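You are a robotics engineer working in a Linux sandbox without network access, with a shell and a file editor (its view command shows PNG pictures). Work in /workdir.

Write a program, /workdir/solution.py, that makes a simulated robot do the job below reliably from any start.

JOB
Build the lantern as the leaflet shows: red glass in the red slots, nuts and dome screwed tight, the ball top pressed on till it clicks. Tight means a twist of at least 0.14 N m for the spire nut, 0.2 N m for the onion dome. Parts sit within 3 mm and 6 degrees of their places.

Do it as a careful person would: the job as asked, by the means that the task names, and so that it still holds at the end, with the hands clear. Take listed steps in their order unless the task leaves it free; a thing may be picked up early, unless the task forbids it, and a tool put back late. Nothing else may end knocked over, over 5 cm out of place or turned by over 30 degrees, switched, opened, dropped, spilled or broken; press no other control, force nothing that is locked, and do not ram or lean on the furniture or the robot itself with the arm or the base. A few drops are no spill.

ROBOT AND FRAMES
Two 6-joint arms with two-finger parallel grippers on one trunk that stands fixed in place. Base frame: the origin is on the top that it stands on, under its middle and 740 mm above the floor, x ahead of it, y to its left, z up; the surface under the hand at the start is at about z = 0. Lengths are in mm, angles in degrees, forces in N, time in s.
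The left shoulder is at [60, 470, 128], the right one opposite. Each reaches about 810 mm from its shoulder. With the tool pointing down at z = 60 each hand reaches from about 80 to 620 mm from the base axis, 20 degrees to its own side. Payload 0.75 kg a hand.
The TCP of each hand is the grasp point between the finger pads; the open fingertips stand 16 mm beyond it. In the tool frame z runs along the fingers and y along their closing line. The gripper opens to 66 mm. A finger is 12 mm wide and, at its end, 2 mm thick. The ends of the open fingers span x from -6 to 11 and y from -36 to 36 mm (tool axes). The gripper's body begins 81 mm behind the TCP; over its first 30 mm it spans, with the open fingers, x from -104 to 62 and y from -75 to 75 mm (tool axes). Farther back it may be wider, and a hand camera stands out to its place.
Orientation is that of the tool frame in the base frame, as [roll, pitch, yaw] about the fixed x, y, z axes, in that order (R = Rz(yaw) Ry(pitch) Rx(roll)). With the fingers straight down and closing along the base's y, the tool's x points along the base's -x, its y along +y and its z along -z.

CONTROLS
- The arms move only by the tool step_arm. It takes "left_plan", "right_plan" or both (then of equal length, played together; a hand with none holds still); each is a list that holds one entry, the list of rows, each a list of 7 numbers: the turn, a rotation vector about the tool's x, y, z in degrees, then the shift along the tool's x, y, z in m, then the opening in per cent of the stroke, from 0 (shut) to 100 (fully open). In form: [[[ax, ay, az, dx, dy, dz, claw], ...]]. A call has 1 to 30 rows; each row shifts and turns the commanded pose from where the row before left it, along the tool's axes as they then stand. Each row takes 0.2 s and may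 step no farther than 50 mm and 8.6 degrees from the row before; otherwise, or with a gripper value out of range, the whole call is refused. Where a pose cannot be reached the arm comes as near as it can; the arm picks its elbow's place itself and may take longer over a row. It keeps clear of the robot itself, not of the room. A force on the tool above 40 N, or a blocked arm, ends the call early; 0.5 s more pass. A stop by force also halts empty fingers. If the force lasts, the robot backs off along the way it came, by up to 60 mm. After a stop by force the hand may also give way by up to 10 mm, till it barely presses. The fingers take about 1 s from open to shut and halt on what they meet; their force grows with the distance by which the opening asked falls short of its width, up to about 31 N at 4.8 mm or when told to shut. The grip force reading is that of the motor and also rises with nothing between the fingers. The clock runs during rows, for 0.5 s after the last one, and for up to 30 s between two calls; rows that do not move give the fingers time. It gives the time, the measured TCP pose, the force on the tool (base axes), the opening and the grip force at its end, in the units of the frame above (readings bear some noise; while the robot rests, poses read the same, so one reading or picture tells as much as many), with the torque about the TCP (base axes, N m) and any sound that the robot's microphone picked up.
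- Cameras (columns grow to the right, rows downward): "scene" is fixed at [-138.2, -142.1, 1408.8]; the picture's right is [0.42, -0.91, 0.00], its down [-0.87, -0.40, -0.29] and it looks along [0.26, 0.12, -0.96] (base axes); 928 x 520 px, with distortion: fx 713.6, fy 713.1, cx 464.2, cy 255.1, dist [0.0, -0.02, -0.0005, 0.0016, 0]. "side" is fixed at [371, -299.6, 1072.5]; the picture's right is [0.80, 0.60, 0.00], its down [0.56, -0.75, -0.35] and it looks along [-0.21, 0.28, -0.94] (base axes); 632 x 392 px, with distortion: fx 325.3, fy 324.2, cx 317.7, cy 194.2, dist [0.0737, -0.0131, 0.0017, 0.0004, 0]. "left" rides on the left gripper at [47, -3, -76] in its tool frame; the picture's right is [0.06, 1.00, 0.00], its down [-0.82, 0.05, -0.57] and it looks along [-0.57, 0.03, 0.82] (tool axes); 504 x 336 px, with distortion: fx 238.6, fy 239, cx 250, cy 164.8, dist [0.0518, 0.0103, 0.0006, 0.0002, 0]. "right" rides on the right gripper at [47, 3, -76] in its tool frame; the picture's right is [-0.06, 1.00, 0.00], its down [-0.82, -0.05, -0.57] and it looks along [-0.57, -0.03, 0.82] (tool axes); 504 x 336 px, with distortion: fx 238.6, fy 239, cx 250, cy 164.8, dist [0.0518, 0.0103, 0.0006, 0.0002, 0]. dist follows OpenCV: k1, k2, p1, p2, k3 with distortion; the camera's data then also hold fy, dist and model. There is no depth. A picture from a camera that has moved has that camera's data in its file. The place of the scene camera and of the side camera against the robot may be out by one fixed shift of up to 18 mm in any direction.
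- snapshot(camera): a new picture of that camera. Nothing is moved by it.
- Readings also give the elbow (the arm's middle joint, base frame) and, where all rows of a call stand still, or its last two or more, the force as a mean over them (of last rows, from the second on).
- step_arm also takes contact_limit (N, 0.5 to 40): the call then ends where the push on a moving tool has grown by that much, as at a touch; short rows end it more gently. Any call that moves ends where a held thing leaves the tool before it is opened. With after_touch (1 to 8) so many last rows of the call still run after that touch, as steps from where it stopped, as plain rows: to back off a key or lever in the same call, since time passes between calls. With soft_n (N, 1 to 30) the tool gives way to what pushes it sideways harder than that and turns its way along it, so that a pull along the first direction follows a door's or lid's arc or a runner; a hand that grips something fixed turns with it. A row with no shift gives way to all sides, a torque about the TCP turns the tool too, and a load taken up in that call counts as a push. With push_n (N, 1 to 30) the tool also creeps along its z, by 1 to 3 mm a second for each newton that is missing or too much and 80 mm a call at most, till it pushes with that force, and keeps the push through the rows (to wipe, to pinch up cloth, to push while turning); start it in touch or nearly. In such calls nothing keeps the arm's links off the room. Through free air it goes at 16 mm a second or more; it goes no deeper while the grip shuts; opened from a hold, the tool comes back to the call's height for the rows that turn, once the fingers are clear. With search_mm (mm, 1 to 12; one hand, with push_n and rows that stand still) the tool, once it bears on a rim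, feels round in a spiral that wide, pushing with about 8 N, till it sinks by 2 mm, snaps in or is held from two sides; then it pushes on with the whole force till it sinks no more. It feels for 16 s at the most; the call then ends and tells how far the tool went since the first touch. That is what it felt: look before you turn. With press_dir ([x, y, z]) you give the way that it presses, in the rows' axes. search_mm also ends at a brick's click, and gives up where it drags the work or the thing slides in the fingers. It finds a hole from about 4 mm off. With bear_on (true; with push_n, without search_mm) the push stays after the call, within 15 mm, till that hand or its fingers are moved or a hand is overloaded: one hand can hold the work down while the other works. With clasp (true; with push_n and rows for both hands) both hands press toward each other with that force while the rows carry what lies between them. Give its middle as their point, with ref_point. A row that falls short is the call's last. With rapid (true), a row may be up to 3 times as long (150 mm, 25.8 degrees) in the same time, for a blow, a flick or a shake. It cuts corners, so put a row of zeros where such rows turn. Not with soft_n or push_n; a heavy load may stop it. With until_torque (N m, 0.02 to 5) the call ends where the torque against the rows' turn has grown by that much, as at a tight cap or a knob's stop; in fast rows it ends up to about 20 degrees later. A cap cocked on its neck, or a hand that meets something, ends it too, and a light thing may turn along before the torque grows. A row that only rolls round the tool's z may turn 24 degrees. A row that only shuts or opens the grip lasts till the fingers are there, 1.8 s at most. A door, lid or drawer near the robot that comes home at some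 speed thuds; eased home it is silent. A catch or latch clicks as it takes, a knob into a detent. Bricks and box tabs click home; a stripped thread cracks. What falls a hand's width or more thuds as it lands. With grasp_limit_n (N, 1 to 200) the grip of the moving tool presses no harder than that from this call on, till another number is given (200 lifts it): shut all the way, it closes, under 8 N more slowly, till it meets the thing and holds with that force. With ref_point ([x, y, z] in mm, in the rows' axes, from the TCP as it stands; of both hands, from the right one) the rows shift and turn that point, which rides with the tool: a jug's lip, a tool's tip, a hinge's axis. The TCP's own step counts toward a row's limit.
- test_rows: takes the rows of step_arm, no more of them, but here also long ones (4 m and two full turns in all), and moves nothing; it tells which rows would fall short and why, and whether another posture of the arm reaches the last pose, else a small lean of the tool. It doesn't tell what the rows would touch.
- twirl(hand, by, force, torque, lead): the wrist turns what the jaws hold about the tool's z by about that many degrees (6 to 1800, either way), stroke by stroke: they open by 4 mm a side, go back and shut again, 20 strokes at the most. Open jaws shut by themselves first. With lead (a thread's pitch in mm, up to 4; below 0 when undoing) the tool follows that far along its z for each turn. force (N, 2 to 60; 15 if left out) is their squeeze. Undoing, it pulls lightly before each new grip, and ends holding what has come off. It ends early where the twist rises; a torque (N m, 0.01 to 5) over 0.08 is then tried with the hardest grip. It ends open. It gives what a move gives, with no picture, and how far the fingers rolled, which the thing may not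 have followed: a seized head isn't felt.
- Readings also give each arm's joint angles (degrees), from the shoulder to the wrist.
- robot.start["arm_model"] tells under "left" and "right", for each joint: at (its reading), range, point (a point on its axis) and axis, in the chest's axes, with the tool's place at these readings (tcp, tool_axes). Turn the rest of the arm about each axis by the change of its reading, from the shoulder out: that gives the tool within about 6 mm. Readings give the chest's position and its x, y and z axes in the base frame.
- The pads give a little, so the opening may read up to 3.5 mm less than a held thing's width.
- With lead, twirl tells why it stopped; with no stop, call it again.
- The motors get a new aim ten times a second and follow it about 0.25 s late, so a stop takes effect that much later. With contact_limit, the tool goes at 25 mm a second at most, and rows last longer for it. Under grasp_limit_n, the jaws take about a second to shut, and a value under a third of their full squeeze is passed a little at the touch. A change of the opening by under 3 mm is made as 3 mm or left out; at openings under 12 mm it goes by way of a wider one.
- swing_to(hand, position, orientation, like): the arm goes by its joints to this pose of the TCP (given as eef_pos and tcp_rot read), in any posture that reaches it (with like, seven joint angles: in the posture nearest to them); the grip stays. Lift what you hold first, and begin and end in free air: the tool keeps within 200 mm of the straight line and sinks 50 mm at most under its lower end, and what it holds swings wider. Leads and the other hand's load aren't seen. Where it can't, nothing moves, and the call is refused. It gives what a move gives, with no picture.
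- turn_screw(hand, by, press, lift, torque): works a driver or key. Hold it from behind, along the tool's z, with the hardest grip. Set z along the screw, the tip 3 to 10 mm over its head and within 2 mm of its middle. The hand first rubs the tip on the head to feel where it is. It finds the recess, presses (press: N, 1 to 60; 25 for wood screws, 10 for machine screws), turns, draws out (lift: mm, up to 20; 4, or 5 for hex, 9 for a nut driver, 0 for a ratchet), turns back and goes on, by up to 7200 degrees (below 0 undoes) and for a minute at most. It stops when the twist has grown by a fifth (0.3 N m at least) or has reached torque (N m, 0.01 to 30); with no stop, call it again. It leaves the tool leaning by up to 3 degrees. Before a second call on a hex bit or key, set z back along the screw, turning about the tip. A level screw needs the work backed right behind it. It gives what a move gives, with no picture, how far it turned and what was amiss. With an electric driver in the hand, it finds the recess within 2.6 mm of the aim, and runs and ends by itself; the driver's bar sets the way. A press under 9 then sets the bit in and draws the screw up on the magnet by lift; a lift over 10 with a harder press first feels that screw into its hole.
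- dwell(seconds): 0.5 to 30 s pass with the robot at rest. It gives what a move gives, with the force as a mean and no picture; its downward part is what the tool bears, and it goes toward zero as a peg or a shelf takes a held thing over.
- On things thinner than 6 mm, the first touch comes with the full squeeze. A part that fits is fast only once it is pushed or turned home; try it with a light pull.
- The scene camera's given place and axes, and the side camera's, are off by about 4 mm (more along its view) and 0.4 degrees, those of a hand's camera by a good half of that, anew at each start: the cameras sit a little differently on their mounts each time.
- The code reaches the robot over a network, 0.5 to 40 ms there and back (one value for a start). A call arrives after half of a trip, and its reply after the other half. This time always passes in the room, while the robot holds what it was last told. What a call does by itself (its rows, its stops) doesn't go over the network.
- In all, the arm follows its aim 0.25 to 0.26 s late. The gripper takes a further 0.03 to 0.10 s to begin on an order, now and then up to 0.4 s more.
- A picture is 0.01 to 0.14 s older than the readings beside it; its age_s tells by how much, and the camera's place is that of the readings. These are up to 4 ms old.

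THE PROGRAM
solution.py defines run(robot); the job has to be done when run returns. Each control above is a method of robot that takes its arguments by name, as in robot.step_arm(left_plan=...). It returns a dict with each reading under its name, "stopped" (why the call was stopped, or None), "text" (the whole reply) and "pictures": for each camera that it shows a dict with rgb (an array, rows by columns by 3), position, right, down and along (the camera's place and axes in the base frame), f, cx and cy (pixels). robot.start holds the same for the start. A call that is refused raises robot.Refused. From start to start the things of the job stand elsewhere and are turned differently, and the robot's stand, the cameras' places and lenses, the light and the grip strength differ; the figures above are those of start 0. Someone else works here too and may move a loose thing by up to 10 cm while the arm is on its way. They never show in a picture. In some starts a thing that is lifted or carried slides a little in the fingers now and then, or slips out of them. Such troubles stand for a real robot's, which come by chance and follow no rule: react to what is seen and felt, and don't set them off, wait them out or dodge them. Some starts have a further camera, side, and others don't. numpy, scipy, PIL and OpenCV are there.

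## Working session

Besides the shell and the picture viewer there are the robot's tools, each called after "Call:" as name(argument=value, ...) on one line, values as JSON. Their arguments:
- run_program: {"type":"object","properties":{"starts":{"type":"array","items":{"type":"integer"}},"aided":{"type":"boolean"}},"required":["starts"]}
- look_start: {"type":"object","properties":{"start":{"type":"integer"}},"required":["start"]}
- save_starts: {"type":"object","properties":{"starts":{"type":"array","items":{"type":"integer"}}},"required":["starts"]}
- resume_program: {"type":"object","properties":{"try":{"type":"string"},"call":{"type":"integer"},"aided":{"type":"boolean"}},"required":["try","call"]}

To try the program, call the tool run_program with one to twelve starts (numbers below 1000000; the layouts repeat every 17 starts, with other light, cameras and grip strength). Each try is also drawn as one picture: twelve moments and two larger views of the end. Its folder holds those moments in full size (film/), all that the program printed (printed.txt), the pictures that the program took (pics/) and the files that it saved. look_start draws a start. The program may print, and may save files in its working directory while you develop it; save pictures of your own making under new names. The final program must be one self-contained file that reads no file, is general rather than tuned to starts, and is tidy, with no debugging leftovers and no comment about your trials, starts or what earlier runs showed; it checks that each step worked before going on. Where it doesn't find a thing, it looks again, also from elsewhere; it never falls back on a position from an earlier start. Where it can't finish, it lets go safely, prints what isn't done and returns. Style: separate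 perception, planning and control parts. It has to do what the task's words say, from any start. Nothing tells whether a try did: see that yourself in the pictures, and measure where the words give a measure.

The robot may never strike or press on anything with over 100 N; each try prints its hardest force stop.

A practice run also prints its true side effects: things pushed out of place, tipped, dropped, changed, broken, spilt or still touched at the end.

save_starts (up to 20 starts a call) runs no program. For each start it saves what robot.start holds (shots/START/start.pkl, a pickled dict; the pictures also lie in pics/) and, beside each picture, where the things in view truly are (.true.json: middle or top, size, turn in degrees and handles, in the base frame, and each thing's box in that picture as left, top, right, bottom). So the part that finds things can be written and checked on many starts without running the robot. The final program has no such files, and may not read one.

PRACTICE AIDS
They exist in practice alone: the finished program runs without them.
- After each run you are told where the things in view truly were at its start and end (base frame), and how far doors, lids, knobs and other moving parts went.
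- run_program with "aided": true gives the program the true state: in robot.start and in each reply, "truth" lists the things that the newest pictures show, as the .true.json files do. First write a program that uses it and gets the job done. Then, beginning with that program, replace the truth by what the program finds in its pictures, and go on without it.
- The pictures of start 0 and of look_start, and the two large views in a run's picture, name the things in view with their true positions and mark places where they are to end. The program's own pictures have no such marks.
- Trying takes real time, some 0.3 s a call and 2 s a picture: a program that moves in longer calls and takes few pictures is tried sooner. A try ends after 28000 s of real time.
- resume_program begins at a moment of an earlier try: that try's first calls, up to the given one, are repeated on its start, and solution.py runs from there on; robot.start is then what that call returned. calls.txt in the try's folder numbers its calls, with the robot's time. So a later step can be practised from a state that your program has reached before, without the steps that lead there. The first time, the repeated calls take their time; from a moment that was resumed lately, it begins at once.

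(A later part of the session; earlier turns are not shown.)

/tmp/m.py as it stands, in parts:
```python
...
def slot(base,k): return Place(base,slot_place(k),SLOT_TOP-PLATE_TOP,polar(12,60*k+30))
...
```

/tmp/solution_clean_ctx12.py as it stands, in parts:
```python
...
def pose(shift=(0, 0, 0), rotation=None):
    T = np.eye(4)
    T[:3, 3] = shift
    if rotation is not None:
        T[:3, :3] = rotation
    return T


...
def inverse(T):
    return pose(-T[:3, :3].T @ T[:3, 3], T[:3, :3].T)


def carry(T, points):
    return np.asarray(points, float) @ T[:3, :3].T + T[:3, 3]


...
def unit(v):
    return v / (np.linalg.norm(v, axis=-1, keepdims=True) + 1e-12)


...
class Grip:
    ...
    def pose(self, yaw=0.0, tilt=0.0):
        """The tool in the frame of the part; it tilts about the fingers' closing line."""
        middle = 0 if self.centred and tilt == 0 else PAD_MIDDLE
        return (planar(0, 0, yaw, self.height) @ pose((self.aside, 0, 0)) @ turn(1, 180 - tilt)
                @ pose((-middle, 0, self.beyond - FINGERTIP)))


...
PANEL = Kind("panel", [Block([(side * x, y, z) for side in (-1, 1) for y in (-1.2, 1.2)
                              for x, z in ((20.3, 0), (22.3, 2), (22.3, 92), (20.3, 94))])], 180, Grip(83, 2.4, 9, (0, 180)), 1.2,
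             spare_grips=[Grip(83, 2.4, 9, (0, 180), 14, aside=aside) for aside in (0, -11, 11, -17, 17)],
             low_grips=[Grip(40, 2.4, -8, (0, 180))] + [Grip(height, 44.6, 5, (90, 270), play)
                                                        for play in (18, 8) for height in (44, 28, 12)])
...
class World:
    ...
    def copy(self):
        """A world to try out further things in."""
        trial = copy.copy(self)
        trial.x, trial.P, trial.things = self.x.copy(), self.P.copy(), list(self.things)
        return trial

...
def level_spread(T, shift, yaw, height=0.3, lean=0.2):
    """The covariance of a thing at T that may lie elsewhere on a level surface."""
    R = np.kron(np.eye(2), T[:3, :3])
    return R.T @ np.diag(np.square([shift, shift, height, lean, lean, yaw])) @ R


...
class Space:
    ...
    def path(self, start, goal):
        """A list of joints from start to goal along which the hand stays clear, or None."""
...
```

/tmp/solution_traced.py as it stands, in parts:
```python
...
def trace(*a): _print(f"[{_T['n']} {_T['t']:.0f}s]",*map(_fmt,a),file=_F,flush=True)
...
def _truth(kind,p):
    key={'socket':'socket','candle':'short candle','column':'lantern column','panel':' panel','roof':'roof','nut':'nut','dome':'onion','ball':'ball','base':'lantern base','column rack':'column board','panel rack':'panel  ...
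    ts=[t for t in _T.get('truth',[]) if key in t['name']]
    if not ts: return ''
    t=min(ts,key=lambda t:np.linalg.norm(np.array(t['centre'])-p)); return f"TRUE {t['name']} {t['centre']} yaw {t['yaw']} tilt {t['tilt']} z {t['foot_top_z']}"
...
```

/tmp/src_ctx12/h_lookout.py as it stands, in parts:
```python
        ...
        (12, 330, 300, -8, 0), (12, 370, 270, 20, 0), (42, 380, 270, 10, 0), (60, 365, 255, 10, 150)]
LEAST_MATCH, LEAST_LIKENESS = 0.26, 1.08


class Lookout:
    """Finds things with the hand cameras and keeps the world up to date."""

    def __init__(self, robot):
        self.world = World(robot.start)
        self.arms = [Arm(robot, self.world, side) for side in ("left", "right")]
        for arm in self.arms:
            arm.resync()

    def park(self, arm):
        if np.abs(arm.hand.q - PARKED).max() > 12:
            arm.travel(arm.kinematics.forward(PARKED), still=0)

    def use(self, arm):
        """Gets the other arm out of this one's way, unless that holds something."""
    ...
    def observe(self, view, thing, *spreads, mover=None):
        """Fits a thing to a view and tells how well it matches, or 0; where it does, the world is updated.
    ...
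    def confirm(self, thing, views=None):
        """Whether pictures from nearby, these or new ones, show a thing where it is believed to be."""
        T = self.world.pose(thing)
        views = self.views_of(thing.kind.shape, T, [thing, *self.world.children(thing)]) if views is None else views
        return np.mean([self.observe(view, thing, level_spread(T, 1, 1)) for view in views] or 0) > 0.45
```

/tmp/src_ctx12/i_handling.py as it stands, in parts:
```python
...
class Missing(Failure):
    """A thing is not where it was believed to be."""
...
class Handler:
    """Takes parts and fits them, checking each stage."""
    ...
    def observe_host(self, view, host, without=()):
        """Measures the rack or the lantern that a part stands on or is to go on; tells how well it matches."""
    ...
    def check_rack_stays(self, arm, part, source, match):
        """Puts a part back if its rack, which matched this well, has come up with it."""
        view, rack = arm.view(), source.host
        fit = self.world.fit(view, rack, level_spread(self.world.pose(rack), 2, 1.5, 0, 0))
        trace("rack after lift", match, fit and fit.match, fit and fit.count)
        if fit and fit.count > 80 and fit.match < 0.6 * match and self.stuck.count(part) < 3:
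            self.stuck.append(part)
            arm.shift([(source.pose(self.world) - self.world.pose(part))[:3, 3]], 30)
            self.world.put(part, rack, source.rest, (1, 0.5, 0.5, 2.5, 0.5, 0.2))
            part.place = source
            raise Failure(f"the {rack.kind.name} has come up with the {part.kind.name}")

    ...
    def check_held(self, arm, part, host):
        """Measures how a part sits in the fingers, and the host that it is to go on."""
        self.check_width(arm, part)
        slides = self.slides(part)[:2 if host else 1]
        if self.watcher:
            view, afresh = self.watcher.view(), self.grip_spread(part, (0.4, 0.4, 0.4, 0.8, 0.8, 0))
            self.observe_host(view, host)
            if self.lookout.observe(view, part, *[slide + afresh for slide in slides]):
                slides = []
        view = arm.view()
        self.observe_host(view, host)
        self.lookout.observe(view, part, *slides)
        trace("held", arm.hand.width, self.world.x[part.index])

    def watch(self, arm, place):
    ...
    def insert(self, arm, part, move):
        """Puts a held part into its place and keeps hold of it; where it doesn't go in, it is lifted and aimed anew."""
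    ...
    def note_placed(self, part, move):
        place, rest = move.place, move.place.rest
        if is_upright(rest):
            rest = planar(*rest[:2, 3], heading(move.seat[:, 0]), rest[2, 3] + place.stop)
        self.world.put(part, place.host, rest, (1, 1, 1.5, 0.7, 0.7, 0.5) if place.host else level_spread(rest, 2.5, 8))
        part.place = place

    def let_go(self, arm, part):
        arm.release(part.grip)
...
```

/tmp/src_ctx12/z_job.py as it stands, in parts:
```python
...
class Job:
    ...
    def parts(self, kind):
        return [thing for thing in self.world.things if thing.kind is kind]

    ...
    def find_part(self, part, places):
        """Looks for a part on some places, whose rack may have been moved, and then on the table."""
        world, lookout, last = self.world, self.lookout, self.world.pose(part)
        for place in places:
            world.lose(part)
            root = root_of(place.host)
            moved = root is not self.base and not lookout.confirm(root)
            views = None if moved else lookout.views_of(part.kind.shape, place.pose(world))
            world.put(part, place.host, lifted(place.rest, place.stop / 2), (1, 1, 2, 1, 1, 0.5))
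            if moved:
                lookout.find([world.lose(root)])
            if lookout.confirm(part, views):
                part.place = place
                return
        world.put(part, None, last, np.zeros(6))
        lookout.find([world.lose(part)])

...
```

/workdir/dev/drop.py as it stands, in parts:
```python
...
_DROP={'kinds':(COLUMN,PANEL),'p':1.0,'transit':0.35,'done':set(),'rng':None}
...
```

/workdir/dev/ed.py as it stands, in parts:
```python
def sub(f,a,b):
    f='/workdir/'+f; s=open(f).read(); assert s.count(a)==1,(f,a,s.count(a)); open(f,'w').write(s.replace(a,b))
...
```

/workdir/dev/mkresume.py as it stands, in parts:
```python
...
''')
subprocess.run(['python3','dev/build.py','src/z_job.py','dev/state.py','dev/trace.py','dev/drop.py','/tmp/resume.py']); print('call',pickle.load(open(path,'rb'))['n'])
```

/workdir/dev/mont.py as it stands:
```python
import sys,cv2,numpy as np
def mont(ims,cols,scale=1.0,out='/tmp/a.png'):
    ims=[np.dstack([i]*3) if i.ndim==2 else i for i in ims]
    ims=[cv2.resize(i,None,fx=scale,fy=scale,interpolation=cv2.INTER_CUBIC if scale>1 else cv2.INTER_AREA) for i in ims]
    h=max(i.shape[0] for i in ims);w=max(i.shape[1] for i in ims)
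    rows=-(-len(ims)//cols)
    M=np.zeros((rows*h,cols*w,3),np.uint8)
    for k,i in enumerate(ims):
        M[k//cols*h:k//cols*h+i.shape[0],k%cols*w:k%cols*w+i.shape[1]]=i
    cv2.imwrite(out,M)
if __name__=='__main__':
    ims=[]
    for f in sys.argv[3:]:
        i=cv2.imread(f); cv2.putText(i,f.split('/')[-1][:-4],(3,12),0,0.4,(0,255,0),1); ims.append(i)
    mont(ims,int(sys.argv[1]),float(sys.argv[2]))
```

```bash
cd /workdir; cat src/f_planner.py
```

```text
# ======================================================================================
# Planning
# ======================================================================================

JOINT_LOW = np.array([-140, -45, 19, -110, 10, -171])
JOINT_HIGH = np.array([140, 79, 150, 110, 122, 171])
BODY_MARGIN, FINGER_MARGIN = 7.0, 1.5
PARKED = np.array([0, -8, 78, 0, 110, 0.0])
DOWN = np.array([0, 0, -1.0])
HOVER = 45.0


def pointing(direction, tilt, roll):
    """The tool pointing down, tilted towards a heading and rolled."""
    return turn(2, direction) @ turn(1, 180 - tilt) @ turn(2, roll)


def hand_blocks(opening):
    """The solids of a hand in the tool frame, each with its shift and the margin that it has to keep."""
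    fingers = [(block, np.array([0, side * opening / 2, 0]), FINGER_MARGIN if block.weight else 4.0)
               for side, shape in FINGERS.items() for block in shape.solids]
    return fingers + [(block, np.zeros(3), BODY_MARGIN) for block in HAND_BODY.solids]


class Space:
    """The room that one hand, with this opening and with what it holds, has among the things.

    hands are those that count, if not both as they stand; with a sweep, they are free to go down by that much.
    A hand that is grasping needs the gap between its fingers free, too.
    """

    def __init__(self, world, hand, opening, without=(), hands=None, sweep=0.0, grasping=False):
        self.world, self.hand = world, hand
        blocks = hand_blocks(opening)
        load = [t for t in world.present(without) if hand in lineage(t)]
        for thing in load:
            shape = thing.kind.shape
            blocks.append((box(*zip(shape.low, shape.high)).moved(world.relative(thing, hand)), np.zeros(3), 2.0))
        self.corners = np.vstack([b.corners + at for b, at, _ in blocks])
        self.margins = np.concatenate([[margin if margin > FINGER_MARGIN else -9] * len(b.corners) for b, _, margin in blocks])
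        if grasping:
            blocks.append((Block([(x, side * opening / 3, z - 2) for x, _, z in BLADE for side in (-1, 1)]), np.zeros(3), 3.5))
        self.planes = np.vstack([np.c_[b.planes[:, :3], b.planes[:, 3] - b.planes[:, :3] @ at - margin] for b, at, margin in blocks])
        self.first_plane = np.cumsum([0] + [len(b.planes) for b, _, _ in blocks])[:-1]
        clouds = [world.cloud([*without, *load])]
        self.floor = 0.0 if load else world.floor()
        for other in world.hands.values() if hands is None else hands:
            if other is not hand:
                elbow, wrist, tool = other.kinematics.frames(other.q)
                parts = [carry(tool, HAND_BODY.cloud)]
                parts += [carry(tool, shape.cloud + (0, side * other.width / 2, 0)) for side, shape in FINGERS.items()]
                parts += [np.linspace(elbow[:3, 3], wrist[:3, 3], 12) + 45 * d for d in np.vstack([np.eye(3), -np.eye(3)])]
                clouds += [np.vstack(parts)[::2] + depth * DOWN for depth in np.linspace(0, sweep, 1 + int(sweep / 25))]
        self.cloud = np.vstack(clouds).astype(np.float32)

    def joints(self, T):
        q = self.hand.kinematics.joints(T)
        if q is not None:
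            reading = q - self.world.joint_errors(self.hand, q)
            clear_of_wall = self.hand.kinematics.elbow_back(q)[1] > self.world.right_wall + 45
            if clear_of_wall and np.all((reading > JOINT_LOW) & (reading < JOINT_HIGH)):
                return q
        return None

    def room(self, T, enough=30.0):
        """The spare clearance with the tool at T, up to enough; negative where it collides or can't reach."""
        q = self.joints(T)
        if q is None:
            return -np.inf
        elbow, wrist = [frame[:3, 3] for frame in self.hand.kinematics.frames(q)[:2]]
        corners = carry(T, self.corners)
        spare = min(enough, np.min(corners[:, 2] - self.margins) - self.floor,
                    corners[:, 1].min() - self.world.right_wall - 5, self.world.far_wall - 5 - corners[:, 0].max())
        if spare < 0 or corners[:, 2].min() < -0.5:
            return min(spare, -1.0)
        reach = enough + BODY_MARGIN
        near = self.cloud[self.cloud[:, 2] > corners[:, 2].min() - reach]
        local = (near - T[:3, 3]) @ T[:3, :3]
        local = local[np.all((local > self.corners.min(axis=0) - reach) & (local < self.corners.max(axis=0) + reach), axis=1)]
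        if len(local):
            spare = min(spare, np.maximum.reduceat(self.planes[:, :3] @ local.T + self.planes[:, 3:], self.first_plane).min())
        high = near[near[:, 2] > min(wrist[2], elbow[2]) - 50 - enough] - wrist
        if len(high):
            along = np.clip(high @ unit(elbow - wrist), 0, np.linalg.norm(elbow - wrist))
            spare = min(spare, np.linalg.norm(high - np.outer(along, unit(elbow - wrist)), axis=1).min() - 48)
        return spare

    def clear(self, a, b, spare):
        """Whether the straight way between two sets of joints keeps this clearance."""
        count = 2 + int(np.max(np.abs(b - a) * (9, 9, 8, 4, 4, 2)) / 14)
        shares = np.linspace(0, 1, count)[1:]
        return all(self.room(self.hand.kinematics.forward(a + share * (b - a)), spare + 1) >= spare
                   for share in sorted(shares, key=lambda s: abs(s - 0.5)))

    def exits(self, q, spare):
        """Joints higher up that are reached from q on a clear way; the tool leans or draws in where it is short of reach."""
        T = self.hand.kinematics.forward(q)
        inward = unit((self.hand.kinematics.shoulder - T[:3, 3]) * (1, 1, 0))
        here = self.room(T)
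        need = min(spare, here - 1.5) if np.isfinite(here) else -np.inf
        found = [(q, need)]
        for height in (25, 50, 90, 140, 200):
            for lean, pull in ((0, 0), (7, 0), (14, 0), (0, 40), (22, 0), (22, 40), (0, 100), (22, 100), (22, 170)):
                rotation = from_twist(np.r_[0, 0, 0, lean * np.cross(inward, DOWN)])[:3, :3] @ T[:3, :3]
                option = self.joints(pose(T[:3, 3] + pull * inward - height * DOWN, rotation))
                if option is not None and self.clear(q, option, need):
                    found.append((option, spare))
                    break
        return found

    def path(self, start, goal):
        """A list of joints from start to goal along which the hand stays clear, or None."""
        middle = np.array([(start[0] + goal[0]) / 2, 0, 85, 0, 95, (start[5] + goal[5]) / 2])
        drawn_in = [np.array([q[0], 4, 76, 0, 100, q[5]]) for q in (start, goal)]
        if self.clear(start, goal, 20):
            return [start, goal]
        for spare in (25.0, 15.0, 6.0, 1.0):
            ways = [([start, a, *via, b, goal], min(need1, need2) if not via and min(need1, need2) > spare - 6 else spare)
                    for (a, need1), (b, need2) in itertools.product(self.exits(start, spare), self.exits(goal, spare))
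                    for via in ([], [middle], drawn_in)]
            for points, need in sorted(ways, key=lambda way: sum(effort(a, b) for a, b in zip(way[0], way[0][1:]))):
                if all(self.clear(a, b, need) for a, b in zip(points[1:], points[2:-1])):
                    return [start] + [b for a, b in zip(points, points[1:]) if b is not a]
        return None


def effort(a, b):
    """About how many seconds the way between two sets of joints takes."""
    return np.max(np.abs(b - a) / (22, 25, 25, 40, 40, 40))


def strain(q):
    """A penalty for joints near the ends of their ranges."""
    return np.sum(np.maximum(1 - np.minimum(q - JOINT_LOW, JOINT_HIGH - q) / (10, 10, 14, 15, 15, 12), 0) ** 2)


def viewpoint(space, point, distance, slant, unlike=(), without=(), roll=None, radius=12.0):
    """A tool pose from which the camera sees what is within a radius of a point, about slant degrees off the vertical.

    Directions that differ from those from the points in unlike are preferred.
    """
    world, hand = space.world, space.hand
    sights = [(-0.35, 0)] if roll is not None or radius > 35 else [(-0.33, 0), (-0.25, -0.5), (-0.25, 0.5)]
    rolls = [roll] if roll is not None else [hand.q[5], *range(-150, 151, 50)]
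    leans = [(0, 0), *itertools.product(range(0, 360, 45), (15, 30, 45))]
    outward, options = heading(point - hand.kinematics.shoulder), []
    for (direction, tilt), angle, sight in itertools.product(leans, rolls, sights):
        T = pointing(outward + direction, tilt, angle + direction)
        ray = T[:3, :3] @ unit(np.array([*sight, 1]))
        T[:3, 3] = point - distance * ray - T[:3, :3] @ hand.camera.rest[:3, 3]
        q = space.joints(T) if carry(T, space.corners)[:, 2].min() > max(space.floor + 6, OVER_SHORT_PARTS) else None
        if q is not None:
            similar = sum(max(0, 1 - angle_between(ray, point - other) / 45) for other in unlike)
            options.append((effort(hand.q, q) / 2 + 2 * strain(q) + abs(angle_between(ray, DOWN) - slant) / 12 + 4 * similar, T))
    others = world.solids(without=without, but=hand)
    probes = point + np.vstack([np.zeros(3), -12 * DOWN, radius * np.eye(3)[:2], -radius * np.eye(3)[:2]])
    best, least = None, np.inf
    for cost, T in sorted(options, key=lambda option: option[0])[:200]:
        if cost < least and space.room(T, 16) >= 15:
            back = inverse(T @ hand.camera.rest)
            cost += 12 * covered([(shape, back @ at) for shape, at in others], carry(back, probes), 0.95).mean()
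            best, least = (T, cost) if cost < least else (best, least)
    return best


class Place:
    """Where a part can sit: at a pose on a host, or on the table if that is None.

    entry is the height over it at which the part starts to be guided, and stop that from which it has to be screwed or
    pressed home. A part that can't come from straight above comes from aside, which is a shift in the host's axes.
    A place in the air has a holder: the hand that holds the part there, in the posture that it then has.
    """

    def __init__(self, host, rest, entry=0.0, aside=(0, 0, 0), stop=0.0, holder=None):
        self.host, self.rest, self.entry, self.aside, self.stop = host, rest, entry, np.array(aside, float), stop
        self.holder = holder

    def pose(self, world):
        return world.pose(self.host) @ self.rest

    def way(self, world):
        """The shifts from the seat by which a part leaves it."""
        aside, up = world.pose(self.host)[:3, :3] @ self.aside, -DOWN
        if self.aside.any():
            return [(self.entry + 8) * up, aside + (self.entry + 10) * up, 2 * aside + (self.entry + 35) * up]
        return [(self.entry + 25) * up]


def is_upright(T):
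    return T[2, 2] > 0.8


def approach_cost(space, T, shifts):
    """The cost of coming to a tool pose by way of its shifted copies, and the joints there."""
    ends = [space.joints(pose(shift) @ T) for shift in [np.zeros(3), *shifts]]
    spare = -1 if any(q is None for q in ends) else 8
    for shift in [np.zeros(3), *shifts, 0.15 * shifts[0], 0.4 * shifts[0]]:
        spare = min(spare, space.room(pose(shift) @ T, 8)) if spare >= 0 else spare
    if spare < 0:
        return np.inf, None
    tried = sum(np.abs(to_twist(inverse(T) @ other)).max() < 12 for other in space.hand.failed_grasps)
    return 4 * np.mean([strain(q) for q in ends]) + 3 * (1 - spare / 8) ** 2 + abs(ends[0][5]) / 300 + 2 * tried, ends[0]


class Move:
    """A way to carry a part to a place: the hand and its grip, the tool's pose on the part, and the part's on the host."""

    def __init__(self, cost, hand=None, grip=None, hold=None, place=None, seat=None):
        self.cost, self.hand, self.grip, self.hold, self.place, self.seat = cost, hand, grip, hold, place, seat


def grip_choices(kind, start, goal, seat):
    """The tilts with which a part may be held, each with the lean that the part may be left with, and a cost."""
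    screwed = kind in (NUT, DOME) and goal.host is not None
    if not is_upright(seat):
        choices = [(tilt, 0, ((tilt - 90) / 25) ** 2) for tilt in (90, 82, 98, 72, 108, 60, 120)]
    elif not is_upright(start):
        leans = (2, 6, 12, 18) if kind is NUT else (0, 0)
        choices = [] if screwed or kind is PANEL else [(tilt, lean, (lean / 12) ** 2 + 4 * kind.is_long)
                                                       for tilt, lean in zip((42, 46, 52, 58), leans)]
    else:
        choices = [(tilt, 0, (tilt / 25) ** 2) for tilt in ((0,) if screwed else (0, 10, 20, 28, 36, 44))]
    return [(sign * tilt, sign * lean, cost + 0.4 * (sign < 0 and is_upright(start)))
            for tilt, lean, cost in choices for sign in ((1, -1) if tilt else (1,))]


def tip_heights(T, opening):
    return carry(T, list(itertools.product((-2, 8), (-opening / 2 - 2, opening / 2 + 2), (FINGERTIP,))))[:, 2]


def off_the_table(start, hold, opening):
    """A hold on a part at the pose start, raised by as much as the open fingertips would be in the table."""
    return inverse(start) @ lifted(start @ hold, max(0.1 - tip_heights(start @ hold, opening).min(), 0))


def plan_move(world, part, start, source, goal):
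    """The best way to bring a part from the pose start, at the place source (if any), to the place goal."""
    for grip in (part.kind.grip, *(part.kind.spare_grips if source is None else ())):
        move = plan_move_with(world, part, grip, start, source, goal)
        if move.hand:
            break
    return move


def plan_move_with(world, part, grip, start, source, goal):
    """The best such way with one grip. A part that is to be laid down may be taken askew; it turns between the pads."""
    kind, seat, best = part.kind, goal.pose(world), Move(np.inf)
    yaws1, yaws2 = [grip.yaws if is_upright(T) else (0, 180) for T in (start, seat)]
    slants = [(0, 0)] if is_upright(seat) else list(itertools.product((0, -9, 9), (0, -12, 12, -24, 24)))
    way_out, way_in = [-HOVER * DOWN, *(source.way(world) if source else ())], goal.way(world)
    holders = [source.holder] if source and source.holder else []
    for hand in world.hands.values():
        if any(holder.side == hand.side for holder in holders):
            continue
        taking = Space(world, hand, grip.opening, [part], holders, grasping=source is None)
        leaving = Space(world, hand, grip.release, [part], [])
        for (tilt, lean, cost), (roll, skew) in itertools.product(grip_choices(kind, start, goal, seat), slants):
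            cost += 0.6 * (np.abs(hand.q - PARKED).max() < 12) + abs(roll) / 30 + abs(skew) / 4
            if cost >= best.cost:
                continue
            leaning = pose((0, 0, grip.width / 2 * np.sin(abs(lean) * RAD))) @ turn(1, lean)
            holds = {yaw + roll: grip.pose(yaw + roll, tilt) @ turn(2, skew) for yaw in yaws1}
            if kind is COLUMN:
                holds = {yaw: off_the_table(start, hold, grip.opening) for yaw, hold in holds.items()}
            picks = [(yaw, *approach_cost(taking, start @ hold, way_out)) for yaw, hold in holds.items()]
            picks = [pick for pick in picks if pick[1] < np.inf]
            puts = [(yaw, *approach_cost(leaving, seat @ turn(2, yaw) @ leaning @ grip.pose(0, tilt), way_in))
                    for yaw in yaws2 if picks]
            for (yaw1, cost1, q1), (yaw2, cost2, q2) in itertools.product(picks, puts):
                if cost2 < np.inf and (yaw2 - yaw1) % (kind.period or 1) == 0:
                    total = cost + cost1 + cost2 + (effort(hand.q, q1) + effort(q1, q2)) / 6
                    if total < best.cost:
                        best = Move(total, hand, grip, holds[yaw1], goal, goal.rest @ turn(2, yaw2) @ leaning @ turn(2, -yaw1))
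    return best


def low_holds(world, part, start, hand):
    """The best few ways for a hand to pick up a fallen long part below its top, as triples of cost, grip and hold."""
    picks = []
    for rank, grip in enumerate(part.kind.low_grips):
        taking = Space(world, hand, grip.opening, [part], [], grasping=True)
        for yaw, tilt in itertools.product(grip.yaws, (90, -90, 75, -75, 60, -60, 105, -105)):
            hold = grip.pose(yaw, tilt)
            slant, tips = angle_between((start @ hold)[:3, 2], DOWN), tip_heights(start @ hold, grip.opening)
            uneven = np.ptp(tips) if tips.min() < -0.9 else 0
            if slant < 50 and uneven < 5.5:
                hold = off_the_table(start, hold, grip.opening)
                cost = approach_cost(taking, start @ hold, [-HOVER * DOWN])[0] + uneven / 2
                picks.append((cost + (slant / 30) ** 2 + ((abs(tilt) - 90) / 25) ** 2 + rank / 4, grip, hold))
    return sorted((pick for pick in picks if pick[0] < np.inf), key=lambda pick: pick[0])[:6]


def plan_fetches(world, part, start, hand):
    """The best few ways for a hand to pick up a fallen long part and hold it upright where the other hand reaches it."""
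    taker = Space(world, next(other for other in world.hands.values() if other is not hand), 0, [part], [])
    takes = [part.kind.grip.pose(yaw, tilt) for yaw in range(0, 360, part.kind.period or 90) for tilt in (-20, 20)]
    fetches = []
    for cost, grip, hold in low_holds(world, part, start, hand):
        space, offers = Space(world, hand, grip.release, [part], []), []
        for x, y, z, yaw in itertools.product((170, 230, 290), (-60, 0, 60), (150, 200), range(0, 360, 20)):
            seat = planar(x, y, yaw, z)
            q = space.joints(seat @ hold)
            if q is not None and space.room(seat @ hold, 25) >= 25:
                hard = all(taker.joints(lifted(seat @ take, HOVER)) is None for take in takes)
                offers.append((4 * strain(q) + (abs(y) + z - 150) / 100 + abs(x - 230) / 200 + 3 * hard, seat, q))
        for extra, seat, q in sorted(offers, key=lambda offer: offer[0])[:2]:
            holder = copy.copy(hand)
            holder.q, holder.width = q, grip.width
            fetches.append(Move(cost + extra, hand, grip, hold, Place(None, seat, holder=holder), seat))
    return sorted(fetches, key=lambda fetch: fetch.cost)[:5]


def plan_set_down(world, part, hand):
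    """A tool pose that rests a held part on the table: upright if it is held by its top, else under the upright tool."""
    held, space = world.relative(part, hand), Space(world, hand, part.grip.release, [part], [])
    tool = pose(rotation=held[:3, :3].T) if held[2, 2] < -0.5 else pointing(0, 0, 0)
    tool = lifted(tool, -min(carry(tool @ held, part.kind.shape.cloud)[:, 2].min(), tip_heights(tool, 0).min()))
    options = [spot.rest @ turn(2, yaw) @ tool for spot in free_spots(world, part, Place(None, world.pose(part)), 8)
               for yaw in range(0, 360, 30)]
    return min(options, key=lambda T: approach_cost(space, T, [-HOVER * DOWN])[0])


def free_spots(world, part, goal, count):
    """Places on the table with room round them, near a part and its goal; every other one is well within both arms' reach."""
    spots = np.array(list(itertools.product(range(110, 520, 15), range(-440, 440, 15))), float)
    room = cKDTree(world.cloud([part])[:, :2]).query(spots)[0] - (30 if part.kind.is_long else part.kind.shape.high[0])
    near, far = np.sort([np.linalg.norm(spots - h.kinematics.shoulder[:2], axis=1) for h in world.hands.values()], axis=0)
    costs = (sum(np.linalg.norm(spots - T[:2, 3], axis=1) for T in (world.pose(part), goal.pose(world))) / 400
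             + np.maximum(70 - room, 0) / 20 + np.where(room < 20, np.inf, 0))
    places = []
    while len(places) < count and costs.min() < np.inf:
        spot = spots[np.argmin(costs + (np.maximum(far - 520, 0) / 15 if len(places) % 2 else np.abs(near - 360) / 150))]
        places.append(Place(None, planar(*spot)))
        costs[np.linalg.norm(spots - spot, axis=1) < 60] = np.inf
    return places


def lying_at(world, kind, spot):
    """Places for a part to lie at a spot, across the way to the nearer arm, from where it is easily stood up."""
    toward = min((hand.kinematics.shoulder - spot.rest[:3, 3] for hand in world.hands.values()), key=np.linalg.norm)
    return [Place(None, spot.rest @ turn(2, heading(toward) + angle) @ resting_poses(kind)[1][0]) for angle in (75, -75)]


def cheapest_route(world, part, start, source, routes):
    """The first move of the cheapest of some routes, which are lists of places, with the cost of the whole route."""
    best = Move(np.inf)
    for route in routes:
        moves, total, T, last = [], 2.0 * len(route), start, source
        for place in route:
            if total + len(route) - len(moves) < best.cost:
                moves.append(plan_move(world, part, T, last, place))
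                total, T, last = total + moves[-1].cost, place.pose(world), place
        if len(moves) == len(route) and total < best.cost:
            best, best.cost = moves[0], total
    return best


def plan_route(world, part, start, source, goal, stations):
    """The first move of the best way to bring a part to its goal: directly, or with new grips at stations or in the air."""
    routes = [[goal]] + [[station, goal] for station in stations]
    if not is_upright(start) and not part.kind.is_long:
        routes += [[place, station, goal] for station in stations for place in lying_at(world, part.kind, station)]
    moves = [cheapest_route(world, part, start, source, routes)]
    if part.kind.is_long and part.parent is None:
        for hand in world.hands.values():
            for fetch in plan_fetches(world, part, start, hand):
                fetch.cost += cheapest_route(world, part, fetch.seat, fetch.place, routes).cost
                if fetch.cost < np.inf:
                    moves.append(fetch)
                    break
    return min(moves, key=lambda move: move.cost)


def plan_laying(world, part, hand, holds, place):
    """The first way to lay a long part down at a place that one of some low holds gives."""
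    for (cost, grip, hold), yaw in itertools.product(holds, range(0, 360, part.kind.period or 15)):
        seat = place.rest @ turn(2, yaw)
        drop = max(0.1 - tip_heights(seat @ hold, grip.release).min(), 0)
        if drop < 6 and abs((seat @ hold)[2, 1]) < 0.15 and (seat @ hold)[2, 2] < -0.8:
            seat = lifted(seat, drop)
            cost += approach_cost(Space(world, hand, grip.release, [part], []), seat @ hold, place.way(world))[0]
            if cost < np.inf:
                return Move(cost, hand, grip, hold, place, seat)
    return Move(np.inf)


def plan_clearing(world, part, start, source, goal, stations):
    """A move that lays a fallen long part in the open, from where it can be brought to its goal."""
    holds = {hand: low_holds(world, part, start, hand) for hand in world.hands.values()}
    for spot in free_spots(world, part, goal, 10)[1::2]:
        for place in lying_at(world, part.kind, spot):
            moves = [plan_laying(world, part, hand, holds[hand], place) for hand in holds]
            move = min(plan_move(world, part, start, source, place), *moves, key=lambda move: move.cost)
            if move.hand and plan_route(world, part, place.pose(world), place, goal, stations).hand:
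                return move
    return Move(np.inf)


class Drag(Move):
    """A move in which a fallen part is dragged by a shift, under the fingertips."""

    OPENINGS = {PANEL: 30.0, COLUMN: 7.0}

    def __init__(self, cost, hand, part, start, hold, shift):
        end = pose(shift) @ start
        super().__init__(cost, hand, part.kind.grip, hold, Place(None, end), end)
        self.shift, self.opening = shift, self.OPENINGS[part.kind]


def drag_shifts(world, part):
    """Level shifts that take a fallen part to where it has more room without meeting anything, each with a cost."""
    start, others = world.pose(part), world.solids(without=[part])
    points, tree = carry(lifted(start, 3), part.kind.shape.cloud[::3]), cKDTree(world.cloud([part])[:, :2])
    room, options = tree.query(points[:, :2])[0].min(), []
    for direction in heading(start[:, 2]) + np.arange(0, 360, 15):
        shifts = np.array([polar(length, direction) for length in range(0, 200, 4)])
        paths = points + shifts[:, None]
        met = within(others, paths.reshape(-1, 3)).reshape(paths.shape[:2]).sum(axis=1)
        free = np.minimum.accumulate((met <= met[0]) & np.all(on_the_table(world, paths[..., :2]) == paths[..., :2], axis=(1, 2)))
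        for shift, path in zip(shifts[free][::3], paths[free][::3]):
            gain = min(tree.query(path[:, :2])[0].min(), 30) - room
            if gain > 9:
                options.append((np.linalg.norm(shift) / 60 - gain / 6, shift))
    return sorted(options, key=lambda option: option[0])


def plan_drag(world, part):
    """The best way to drag a long part that lies hemmed in into the open."""
    start, shape, opening = world.pose(part), part.kind.shape, Drag.OPENINGS[part.kind]
    middle, best = carry(start, shape.centre), Move(np.inf)
    if np.ptp(carry(start, shape.cloud)[:, 2]) > 45:
        return best
    spaces = [Space(world, hand, opening, [part], []) for hand in world.hands.values()]
    for (cost, shift), space, yaw in itertools.product(drag_shifts(world, part)[:20], spaces, (0, 180)):
        across = heading(start[:, 2]) + yaw + 90 * (part.kind is PANEL)
        T = planar(*middle[:2], across, middle[2] + part.kind.lying + FINGERTIP) @ pointing(0, 0, 0) @ pose((-PAD_MIDDLE, 0, 0))
        if cost < best.cost:
            way = [share * shift - 2 * DOWN for share in np.linspace(0, 1, 9)]
            cost += approach_cost(space, T, [-HOVER * DOWN, shift - HOVER * DOWN, *way])[0]
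            if cost < best.cost:
                best = Drag(cost, space.hand, part, start, inverse(start) @ T, shift)
    return best


def plan_next(world, part, goal, others):
    """The next move of a part towards its goal, where other places of its kind may serve as stations; or None.

    A long part that has fallen can have either end for its top.
    """
    if part.kind.is_long:
        stations = [place for place in others if all(thing.place is not place for thing in world.things)]
        attempts = [(plan_route, stations)] + [(plan_clearing, stations)] * (part.parent is None)
    else:
        spots = free_spots(world, part, goal, 16)
        attempts = [(plan_route, spots[:6]), (plan_route, spots[6:])]
    for planner, stations in attempts:
        move = planner(world, part, world.pose(part), part.place, goal, stations)
        if part.kind.is_long and part.parent is None:
            world.reverse(part)
            other = planner(world, part, world.pose(part), part.place, goal, stations)
            if other.cost < move.cost:
                return other
            world.reverse(part)
        if move.hand:
            return move
    move = plan_drag(world, part) if part.kind.is_long and part.parent is None else Move(np.inf)
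    return move if move.hand else None
```

```bash
cd /workdir; export OMP_NUM_THREADS=1 OPENBLAS_NUM_THREADS=1; cat dev/ed.py dev/drop.py; python3 - <<'E'
import sys; sys.path.insert(0,'dev')
from ed import *
sub('src/i_handling.py','''        view = arm.view()
        self.observe_host(view, part.parent, [part])
        if not self.lookout.observe(view, part):
            raise Missing(part, "where it was put")
''','''        """Looks at a part that has been let go; at a panel from aside, where it shows whether its foot is in the slot."""
        if part.place.aside.any():
            arm.shift([3.5 * self.world.pose(part.parent)[:3, :3] @ part.place.aside])
        view = arm.view()
        self.observe_host(view, part.parent, [part])
        match = self.lookout.observe(view, part, np.zeros((6, 6)), *strays(part))
        if not match or (part.kind is PANEL and (match < 0.5 or is_astray(self.world, part, part.place))):
            raise Missing(part, "where it was put")
''')
sub('src/i_handling.py','''(1, 1, 1.5, 0.7, 0.7, 0.5) if place.host else''','''seat_play(part.kind) if place.host else''')
sub('src/i_handling.py','''source.rest, (1, 0.5, 0.5, 2.5, 0.5, 0.2))''','''source.rest, seat_play(part.kind))''')
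sub('src/h_lookout.py','''LEAST_MATCH, LEAST_LIKENESS = 0.26, 1.08

''','''LEAST_MATCH, LEAST_LIKENESS = 0.26, 1.08


def seat_play(kind):
    """By how much a part may be off its place while it sits there; a panel can lean in its slot."""
    return (1, 0.5, 1.5, 2.5, 0.5, 0.2) if kind is PANEL else (1, 1, 1.5, 0.7, 0.7, 0.5)


def strays(part):
    """Covariances for a panel that may have gone down beside its slot and turned there; none for other parts."""
    return [np.diag([2, 6, 0.5, 3, 1, yaw]) ** 2 for yaw in (2, 12) if part.kind is PANEL]


def is_astray(world, part, place):
    return part.kind is PANEL and abs((inverse(place.pose(world)) @ world.pose(part))[1, 3]) > 3

''')
sub('src/h_lookout.py','''        return np.mean([self.observe(view, thing, level_spread(T, 1, 1)) for view in views] or 0) > 0.45''',
'''        for view in views if strays(thing) else ():
            self.observe(view, thing, np.zeros((6, 6)), *strays(thing))
        return np.mean([self.observe(view, thing, level_spread(T, 1, 1)) for view in views] or 0) > 0.45''')
sub('src/z_job.py','''                part.place = place
                return
''','''                part.place = None if is_astray(world, part, place) else place
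                return
''')
sub('src/z_job.py','''(1, 1, 2, 1, 1, 0.5))''','''seat_play(part.kind))''')
E
cat > /tmp/hook.txt <<'E'
_enter=Handler.enter; _seen=[]
def _enter2(self,arm,part,move,shift):
    if part.kind is PANEL and part not in _seen:
        _seen.append(part); d=[6.5,7.5,-6.5,6.5,0,7][len(_seen)-1]
        shift=self.world.pose(move.place.host)[:3,:3]@unit(move.place.aside)*d; trace('MISPLACE',d)
    return _enter(self,arm,part,move,shift)
Handler.enter=_enter2
_cp=Handler.check_placed
def _cp2(self,arm,part):
    try: _cp(self,arm,part)
    finally: trace('CHECKED',self.world.x[part.index],carry(self.world.pose(part),(0,0,47)),_truth(part.kind,self.world.pose(part)[:3,3]))
Handler.check_placed=_cp2
_DROP['p']=0
E
python3 dev/mkresume.py 029_start47 done8 "$(cat /tmp/hook.txt)" "[job.fit_all(*job.steps()[k]) for k in (3,4)]"; python3 dev/names.py
```

```text
def sub(f,a,b):
    f='/workdir/'+f; s=open(f).read(); assert s.count(a)==1,(f,a,s.count(a)); open(f,'w').write(s.replace(a,b))
def between(f,a,b,new):
    f='/workdir/'+f; s=open(f).read(); assert s.count(a)==1,(f,a,s.count(a)); i=s.index(a); j=s.index(b,i+1) if b else len(s); open(f,'w').write(s[:i]+new+s[j:])

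# ---- development: deliberate drops ----
_DROP={'kinds':(COLUMN,PANEL),'p':1.0,'transit':0.35,'done':set(),'rng':None}
_insert=Handler.insert
def _insert2(self,arm,part,move):
    D=_DROP
    if D['rng'] is None: D['rng']=np.random.default_rng(int(abs(self.world.pose(self.world.things[0])[:2,3].sum())*7)+globals().get('_SEED',0))
    rng=D['rng']
    if part.kind in D['kinds'] and part not in D['done'] and (move.place.host is not None):
        D['done'].add(part)
        if rng.random()<D['p']:
            W=self.world
            if rng.random()<D['transit']:
                sp=Space(W,arm.hand,arm.hand.width); g=sp.joints(self.tool_for(arm,part,move,move.place.way(W)[-1])[0])
                path=g is not None and sp.path(arm.kinematics.joints(arm.tool),g)
                if path:
                    qs=[a+(b-a)*s for a,b in zip(path,path[1:]) for s in np.linspace(0,1,12)[1:]]
                    far=[k for k,q in enumerate(qs) if np.linalg.norm((arm.kinematics.forward(q)-W.pose(W.things[0]))[:2,3])>140]
                    if far:
                        k=far[rng.integers(len(far))]; arm.follow([path[0]]+[path[i] for i in range(1,k//11+1)]+[qs[k]])
                how='transit'
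            else:
                d=polar(rng.uniform(2,9),rng.uniform(0,360),-rng.uniform(2,10)); arm.shift([d]); how='lift'
            arm.grip(arm.hand.width+14); arm.rise(30); arm.grip(0); trace('DROPPED',part.kind.name,how,W.pose(part)[:3,3])
            self.check_width(arm,part)
    return _insert(self,arm,part,move)
Handler.insert=_insert2
_work=Job.work_on
def _work2(self,part,goal,others,done):
    try: _work(self,part,goal,others,done)
    except NoRoute: save_state(self.lookout,f"noroute{_T['n']}"); raise
Job.work_on=_work2
call 312
unused ['finger_solids']
unused methods []
```

Call:
resume_program(try="029_start47", call=312, aided=true)

```text
start 47: the program ran to its end; ended at 722 s after 254 calls; force stops 0; side effects: none; picture: runs/030_start47/film.png
truly, at the start (base frame, mm): lantern base middle [229.0, -54.0, 63.0], turned -102.0 degrees; candle socket middle [558.0, -321.0, 14.0], turned 9.0 degrees; short candle middle [410.0, -6.0, 29.0], turned 93.0 degrees; lantern column middle [133.0, 337.0, 60.0], turned -98.0 degrees; pierced brass panel middle [343.0, 357.0, 59.0], turned -52.0 degrees; lantern column middle [126.0, 288.0, 60.0], turned -98.0 degrees; red glass panel middle [288.0, 218.0, 59.0], turned -52.0 degrees; lantern column middle [119.0, 238.0, 60.0], turned -98.0 degrees; pierced brass panel middle [325.0, 311.0, 59.0], turned -52.0 degrees; lantern column middle [112.0, 189.0, 60.0], turned -98.0 degrees; red glass panel middle [269.0, 172.0, 59.0], turned -52.0 degrees; lantern column middle [105.0, 139.0, 60.0], turned -98.0 degrees; pierced brass panel middle [306.0, 265.0, 59.0], turned -52.0 degrees; lantern column middle [98.0, 90.0, 60.0], turned -98.0 degrees; red glass panel middle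 [250.0, 125.0, 59.0], turned -52.0 degrees; lantern roof middle [247.0, -329.0, 14.0], turned -96.0 degrees
truly, at the end (base frame, mm): lantern base middle [229.0, -54.0, 63.0], turned -102.0 degrees; candle socket middle [229.0, -55.0, 30.0], turned 118.0 degrees; short candle middle [229.0, -55.0, 57.0], turned 83.0 degrees; lantern column middle [242.0, 7.0, 64.0], turned -162.0 degrees; pierced brass panel middle [267.0, -10.0, 63.0], turned -42.0 degrees; lantern column middle [184.0, -13.0, 64.0], turned -106.0 degrees; red glass panel middle [214.0, -3.0, 63.0], turned -162.0 degrees; lantern column middle [288.0, -35.0, 64.0], turned -87.0 degrees; pierced brass panel middle [177.0, -45.0, 63.0], turned -102.0 degrees; lantern column middle [170.0, -74.0, 64.0], turned -87.0 degrees; red glass panel middle [282.0, -67.0, 63.0], turned -101.0 degrees; lantern column middle [275.0, -96.0, 64.0], turned -132.0 degrees; pierced brass panel middle [246.0, -105.0, 63.0], turned -162.0 degrees; lantern column middle [217.0, -115.0, 64.0], turned -162.0 degrees; red glass panel middle [189.0, -98.0, 63.0], turned -42.0 degrees; lantern roof middle [247.0, -329.0, 14.0], turned -96.0 degrees
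troubles 1 | [253 718s] CHECKPOINT done14 call 253 | [254 722s] real 306.27 cpu 29.97 MB 195
```

```bash
cd /workdir; grep -E "MISPLACE|CHECKED|TROUBLE|DONE|sink|watcher|PRINT|move " runs/030_start47/trace.txt | cut -c1-220; grep -B1 -E "placed panel" runs/030_start47/trace.txt | grep fit | cut -c1-150
```

```text
[0 0s] move panel left 3.85 tilt 20.00 grip 83 2.40 9 direct True [192.06 -93.5   16.14]
[15 451s] MISPLACE 6.50
[25 458s] sink 4.00 reached 3.29 [-0.25  0.2  -0.7   0.05 -0.01 -0.06] [0.6, -1.3, 2.4]
[26 459s] sink -2.00 reached 1.36 [-3.19 -2.74  3.36 -0.61 -0.22 -0.36] [2.7, -27.4, 3.1]
[30 463s] CHECKED [ 0.94  0.5  -0.01 -1.71  0.28 -0.17] [189.83 -93.98  63.05] TRUE red glass panel [190.0, -97.0, 63.0] yaw -42.0 tilt 2 z [16.0, 110.0]
[30 463s] DONE 9 panel [189.83 -93.98  63.05] TRUE red glass panel [190.0, -97.0, 63.0] yaw -42.0 tilt 2 z [16.0, 110.0]
[30 463s] move panel left 4.04 tilt 20.00 grip 83 2.40 9 direct True [280.78 -64.15  16.29]
[46 482s] MISPLACE 7.50
[56 489s] sink 4.00 reached 6.18 [ 0.07 -0.42  2.16  0.04 -0.03  0.13] [3.0, -3.5, 5.8]
[57 490s] sink 0.00 reached 1.88 [-0.77 -0.25  1.87  0.15  0.05  0.17] [2.9, -3.3, 4.1]
[58 491s] sink -2.00 reached 0.48 [ 3.93 -1.37  2.48 -0.54 -0.3   0.18] [11.8, -16.5, -0.1]
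[62 495s] CHECKED [-1.18 -3.43  0.2   1.36 -0.25 -0.64] [284.9  -66.56  63.49] TRUE red glass panel [287.0, -68.0, 63.0] yaw -102.0 tilt 0 z [16.0, 110.0]
[62 495s] PRINT Trouble: the panel is not where it was put.
[62 495s] TROUBLE the panel is not where it was put [284.9  -66.56  63.49] ['_cp2', 'check_placed'] TRUE red glass panel [287.0, -68.0, 63.0] yaw -102.0 tilt 0 z [16.0, 110.0]
[68 506s] move panel right 2.58 tilt 0.00 grip 83 2.40 9 direct True [280.9  -64.25  16.29]
[92 531s] sink 4.00 reached 5.58 [-0.04 -0.39  1.58  0.08  0.14 -0.02] [1.9, 2.0, 5.3]
[93 532s] sink -2.00 reached -0.22 [ 0.27 -0.1   1.78  0.08  0.13 -0.02] [2.1, 1.5, 5.1]
[97 536s] CHECKED [-1.37  0.22 -0.41  0.21 -0.24  0.06] [280.29 -66.08  62.9 ] TRUE red glass panel [282.0, -67.0, 63.0] yaw -101.0 tilt 0 z [16.0, 110.0]
[97 536s] DONE 10 panel [280.29 -66.08  62.9 ] TRUE red glass panel [282.0, -67.0, 63.0] yaw -101.0 tilt 0 z [16.0, 110.0]
[97 536s] move panel left 3.64 tilt 0.00 grip 83 2.40 9 direct True [211.04  -2.38  16.21]
[113 557s] MISPLACE -6.50
[123 565s] sink 4.00 reached 8.75 [ 1.04 -1.09  4.75 -0.46 -0.09  0.16] [2.6, -4.5, 6.0]
[125 572s] watcher [ -20.   -208.6   168.04] [0.95 0.32 0.  ]
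[136 580s] sink 4.00 reached 6.52 [ 0.78 -0.34  2.52 -0.18 -0.01  0.31] [3.8, -4.3, 6.1]
[137 581s] sink 0.00 reached 4.32 [ 0.92 -0.4   4.32 -0.28 -0.04  0.29] [3.1, -2.4, 6.2]
[138 581s] sink -2.00 reached 2.32 [ 1.01 -0.21  4.32 -0.28 -0.04  0.27] [2.4, -2.0, 7.2]
[142 585s] CHECKED [ 1.47 -0.56  0.18 -0.36 -0.06  0.03] [212.45  -2.45  63.44] TRUE red glass panel [214.0, -3.0, 63.0] yaw -162.0 tilt 0 z [16.0, 110.0]
[142 585s] DONE 11 panel [212.45  -2.45  63.44] TRUE red glass panel [214.0, -3.0, 63.0] yaw -162.0 tilt 0 z [16.0, 110.0]
[142 585s] move panel left 5.48 tilt 0.00 grip 83 2.40 9 direct False [175.23 -42.8   16.12]
[158 611s] MISPLACE 6.50
[165 616s] sink 4.00 reached 2.64 [-0.13 -0.35 -1.34  0.08 -0.11 -0.09] [1.5, -7.3, 5.2]
[166 618s] sink -2.00 reached -0.08 [-4.46 -0.85  1.92  0.25  0.17 -0.19] [-4.6, 8.1, 6.2]
[170 621s] CHECKED [-4.09  1.09 -0.16 -2.65  0.93 -0.05] [170.94 -45.49  62.9 ] TRUE pierced brass panel [170.0, -44.0, 63.0] yaw -102.0 tilt 0 z [16.0, 110.0]
[170 621s] move panel right 3.52 tilt 0.00 grip 83 2.40 9 direct True [ 244.74 -104.83   16.23]
[191 650s] sink 4.00 reached 4.45 [-0.34  0.25  0.45  0.21  0.12  0.3 ] [1.1, 1.3, 5.8]
[192 651s] sink -2.00 reached 0.14 [-0.13  0.94  2.14  0.33  0.05  0.29] [2.7, 2.7, 11.2]
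[196 655s] CHECKED [ 0.    0.12 -0.04 -0.08  0.01  0.1 ] [ 244.54 -104.54   63.16] TRUE pierced brass panel [246.0, -105.0, 63.0] yaw -162.0 tilt 0 z [16.0, 110.0]
[196 655s] DONE 12 panel [ 244.54 -104.54   63.16] TRUE pierced brass panel [246.0, -105.0, 63.0] yaw -162.0 tilt 0 z [16.0, 110.0]
[196 655s] move panel left 3.41 tilt 0.00 grip 83 2.40 9 direct True [174.99 -42.54  16.12]
[212 678s] MISPLACE 0
[218 683s] sink 4.00 reached 7.17 [ 0.34 -0.19  3.17  0.08 -0.05  0.2 ] [0.9, -3.8, 5.1]
[219 683s] sink 0.00 reached 2.27 [ 0.73 -0.    2.27  0.08 -0.05  0.17] [-0.1, -3.6, 5.5]
[220 684s] sink -2.00 reached 0.47 [ 0.62 -0.01  2.47  0.07 -0.05  0.26] [0.4, -3.1, 5.9]
[224 688s] CHECKED [-2.55 -1.05  1.02 -0.83  0.78 -0.46] [174.73 -44.55  64.13] TRUE pierced brass panel [177.0, -45.0, 63.0] yaw -102.0 tilt 0 z [16.0, 110.0]
[224 688s] DONE 13 panel [174.73 -44.55  64.13] TRUE pierced brass panel [177.0, -45.0, 63.0] yaw -102.0 tilt 0 z [16.0, 110.0]
[224 688s] move panel left 3.05 tilt 0.00 grip 83 2.40 9 direct True [263.45 -13.06  16.37]
[239 706s] MISPLACE 7
[248 713s] sink 4.00 reached 2.43 [-0.65  0.03 -1.59 -0.03 -0.05 -0.08] [6.2, -12.5, 3.1]
[249 714s] sink -2.00 reached 0.19 [ 3.44  3.76  2.19  0.26 -0.46  0.32] [-6.9, 21.3, -3.1]
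[253 718s] CHECKED [ 1.02  0.07  0.98  1.84  0.04 -0.01] [263.74 -11.43  64.37] TRUE pierced brass panel [267.0, -10.0, 63.0] yaw -42.0 tilt 2 z [16.0, 110.0]
[253 718s] DONE 14 panel [263.74 -11.43  64.37] TRUE pierced brass panel [267.0, -10.0, 63.0] yaw -42.0 tilt 2 z [16.0, 110.0]
[30 463s] fit 30 panel match 0.75 n 83 cost 4.11 d [ 1.06  0.64  0.   -1.72  0.27 -0.25]
[97 536s] fit 97 panel match 0.90 n 62 cost 2.70 d [-1.46  0.28 -0.43  0.21 -0.25  0.07]
[142 585s] fit 142 panel match 0.76 n 71 cost 3.96 d [ 1.58 -0.7   0.18 -0.36 -0.07  0.03]
[170 621s] fit 170 panel match 0.81 n 66 cost 28.78 d [-4.42  1.37 -0.17 -2.65  0.97 -0.01]
[196 655s] fit 196 panel match 0.85 n 62 cost 0.46 d [ 0.05  0.16 -0.05 -0.08  0.01  0.15]
[224 688s] fit 224 panel match 0.85 n 77 cost 2.37 d [-2.59 -1.05  1.07 -0.83  0.79 -0.45] LOOSE
[253 718s] fit 253 panel match 0.82 n 69 cost 2.16 d [1.11 0.09 1.05 1.85 0.03 0.  ]
```

```bash
cd /workdir/runs/030_start47; python3 - <<'E'
import cv2,sys
sys.path.insert(0,'/workdir/dev')
from mont import mont
ims=[]
for n in (30,62,170,253,97,196):
    i=cv2.imread(f'f{n:04d}_panel.jpg'); c=i[0:400,250:760].copy(); cv2.putText(c,str(n),(3,22),0,0.8,(0,255,0),2); ims.append(c)
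mont(ims,3)
E
```

```text
(no output)
```

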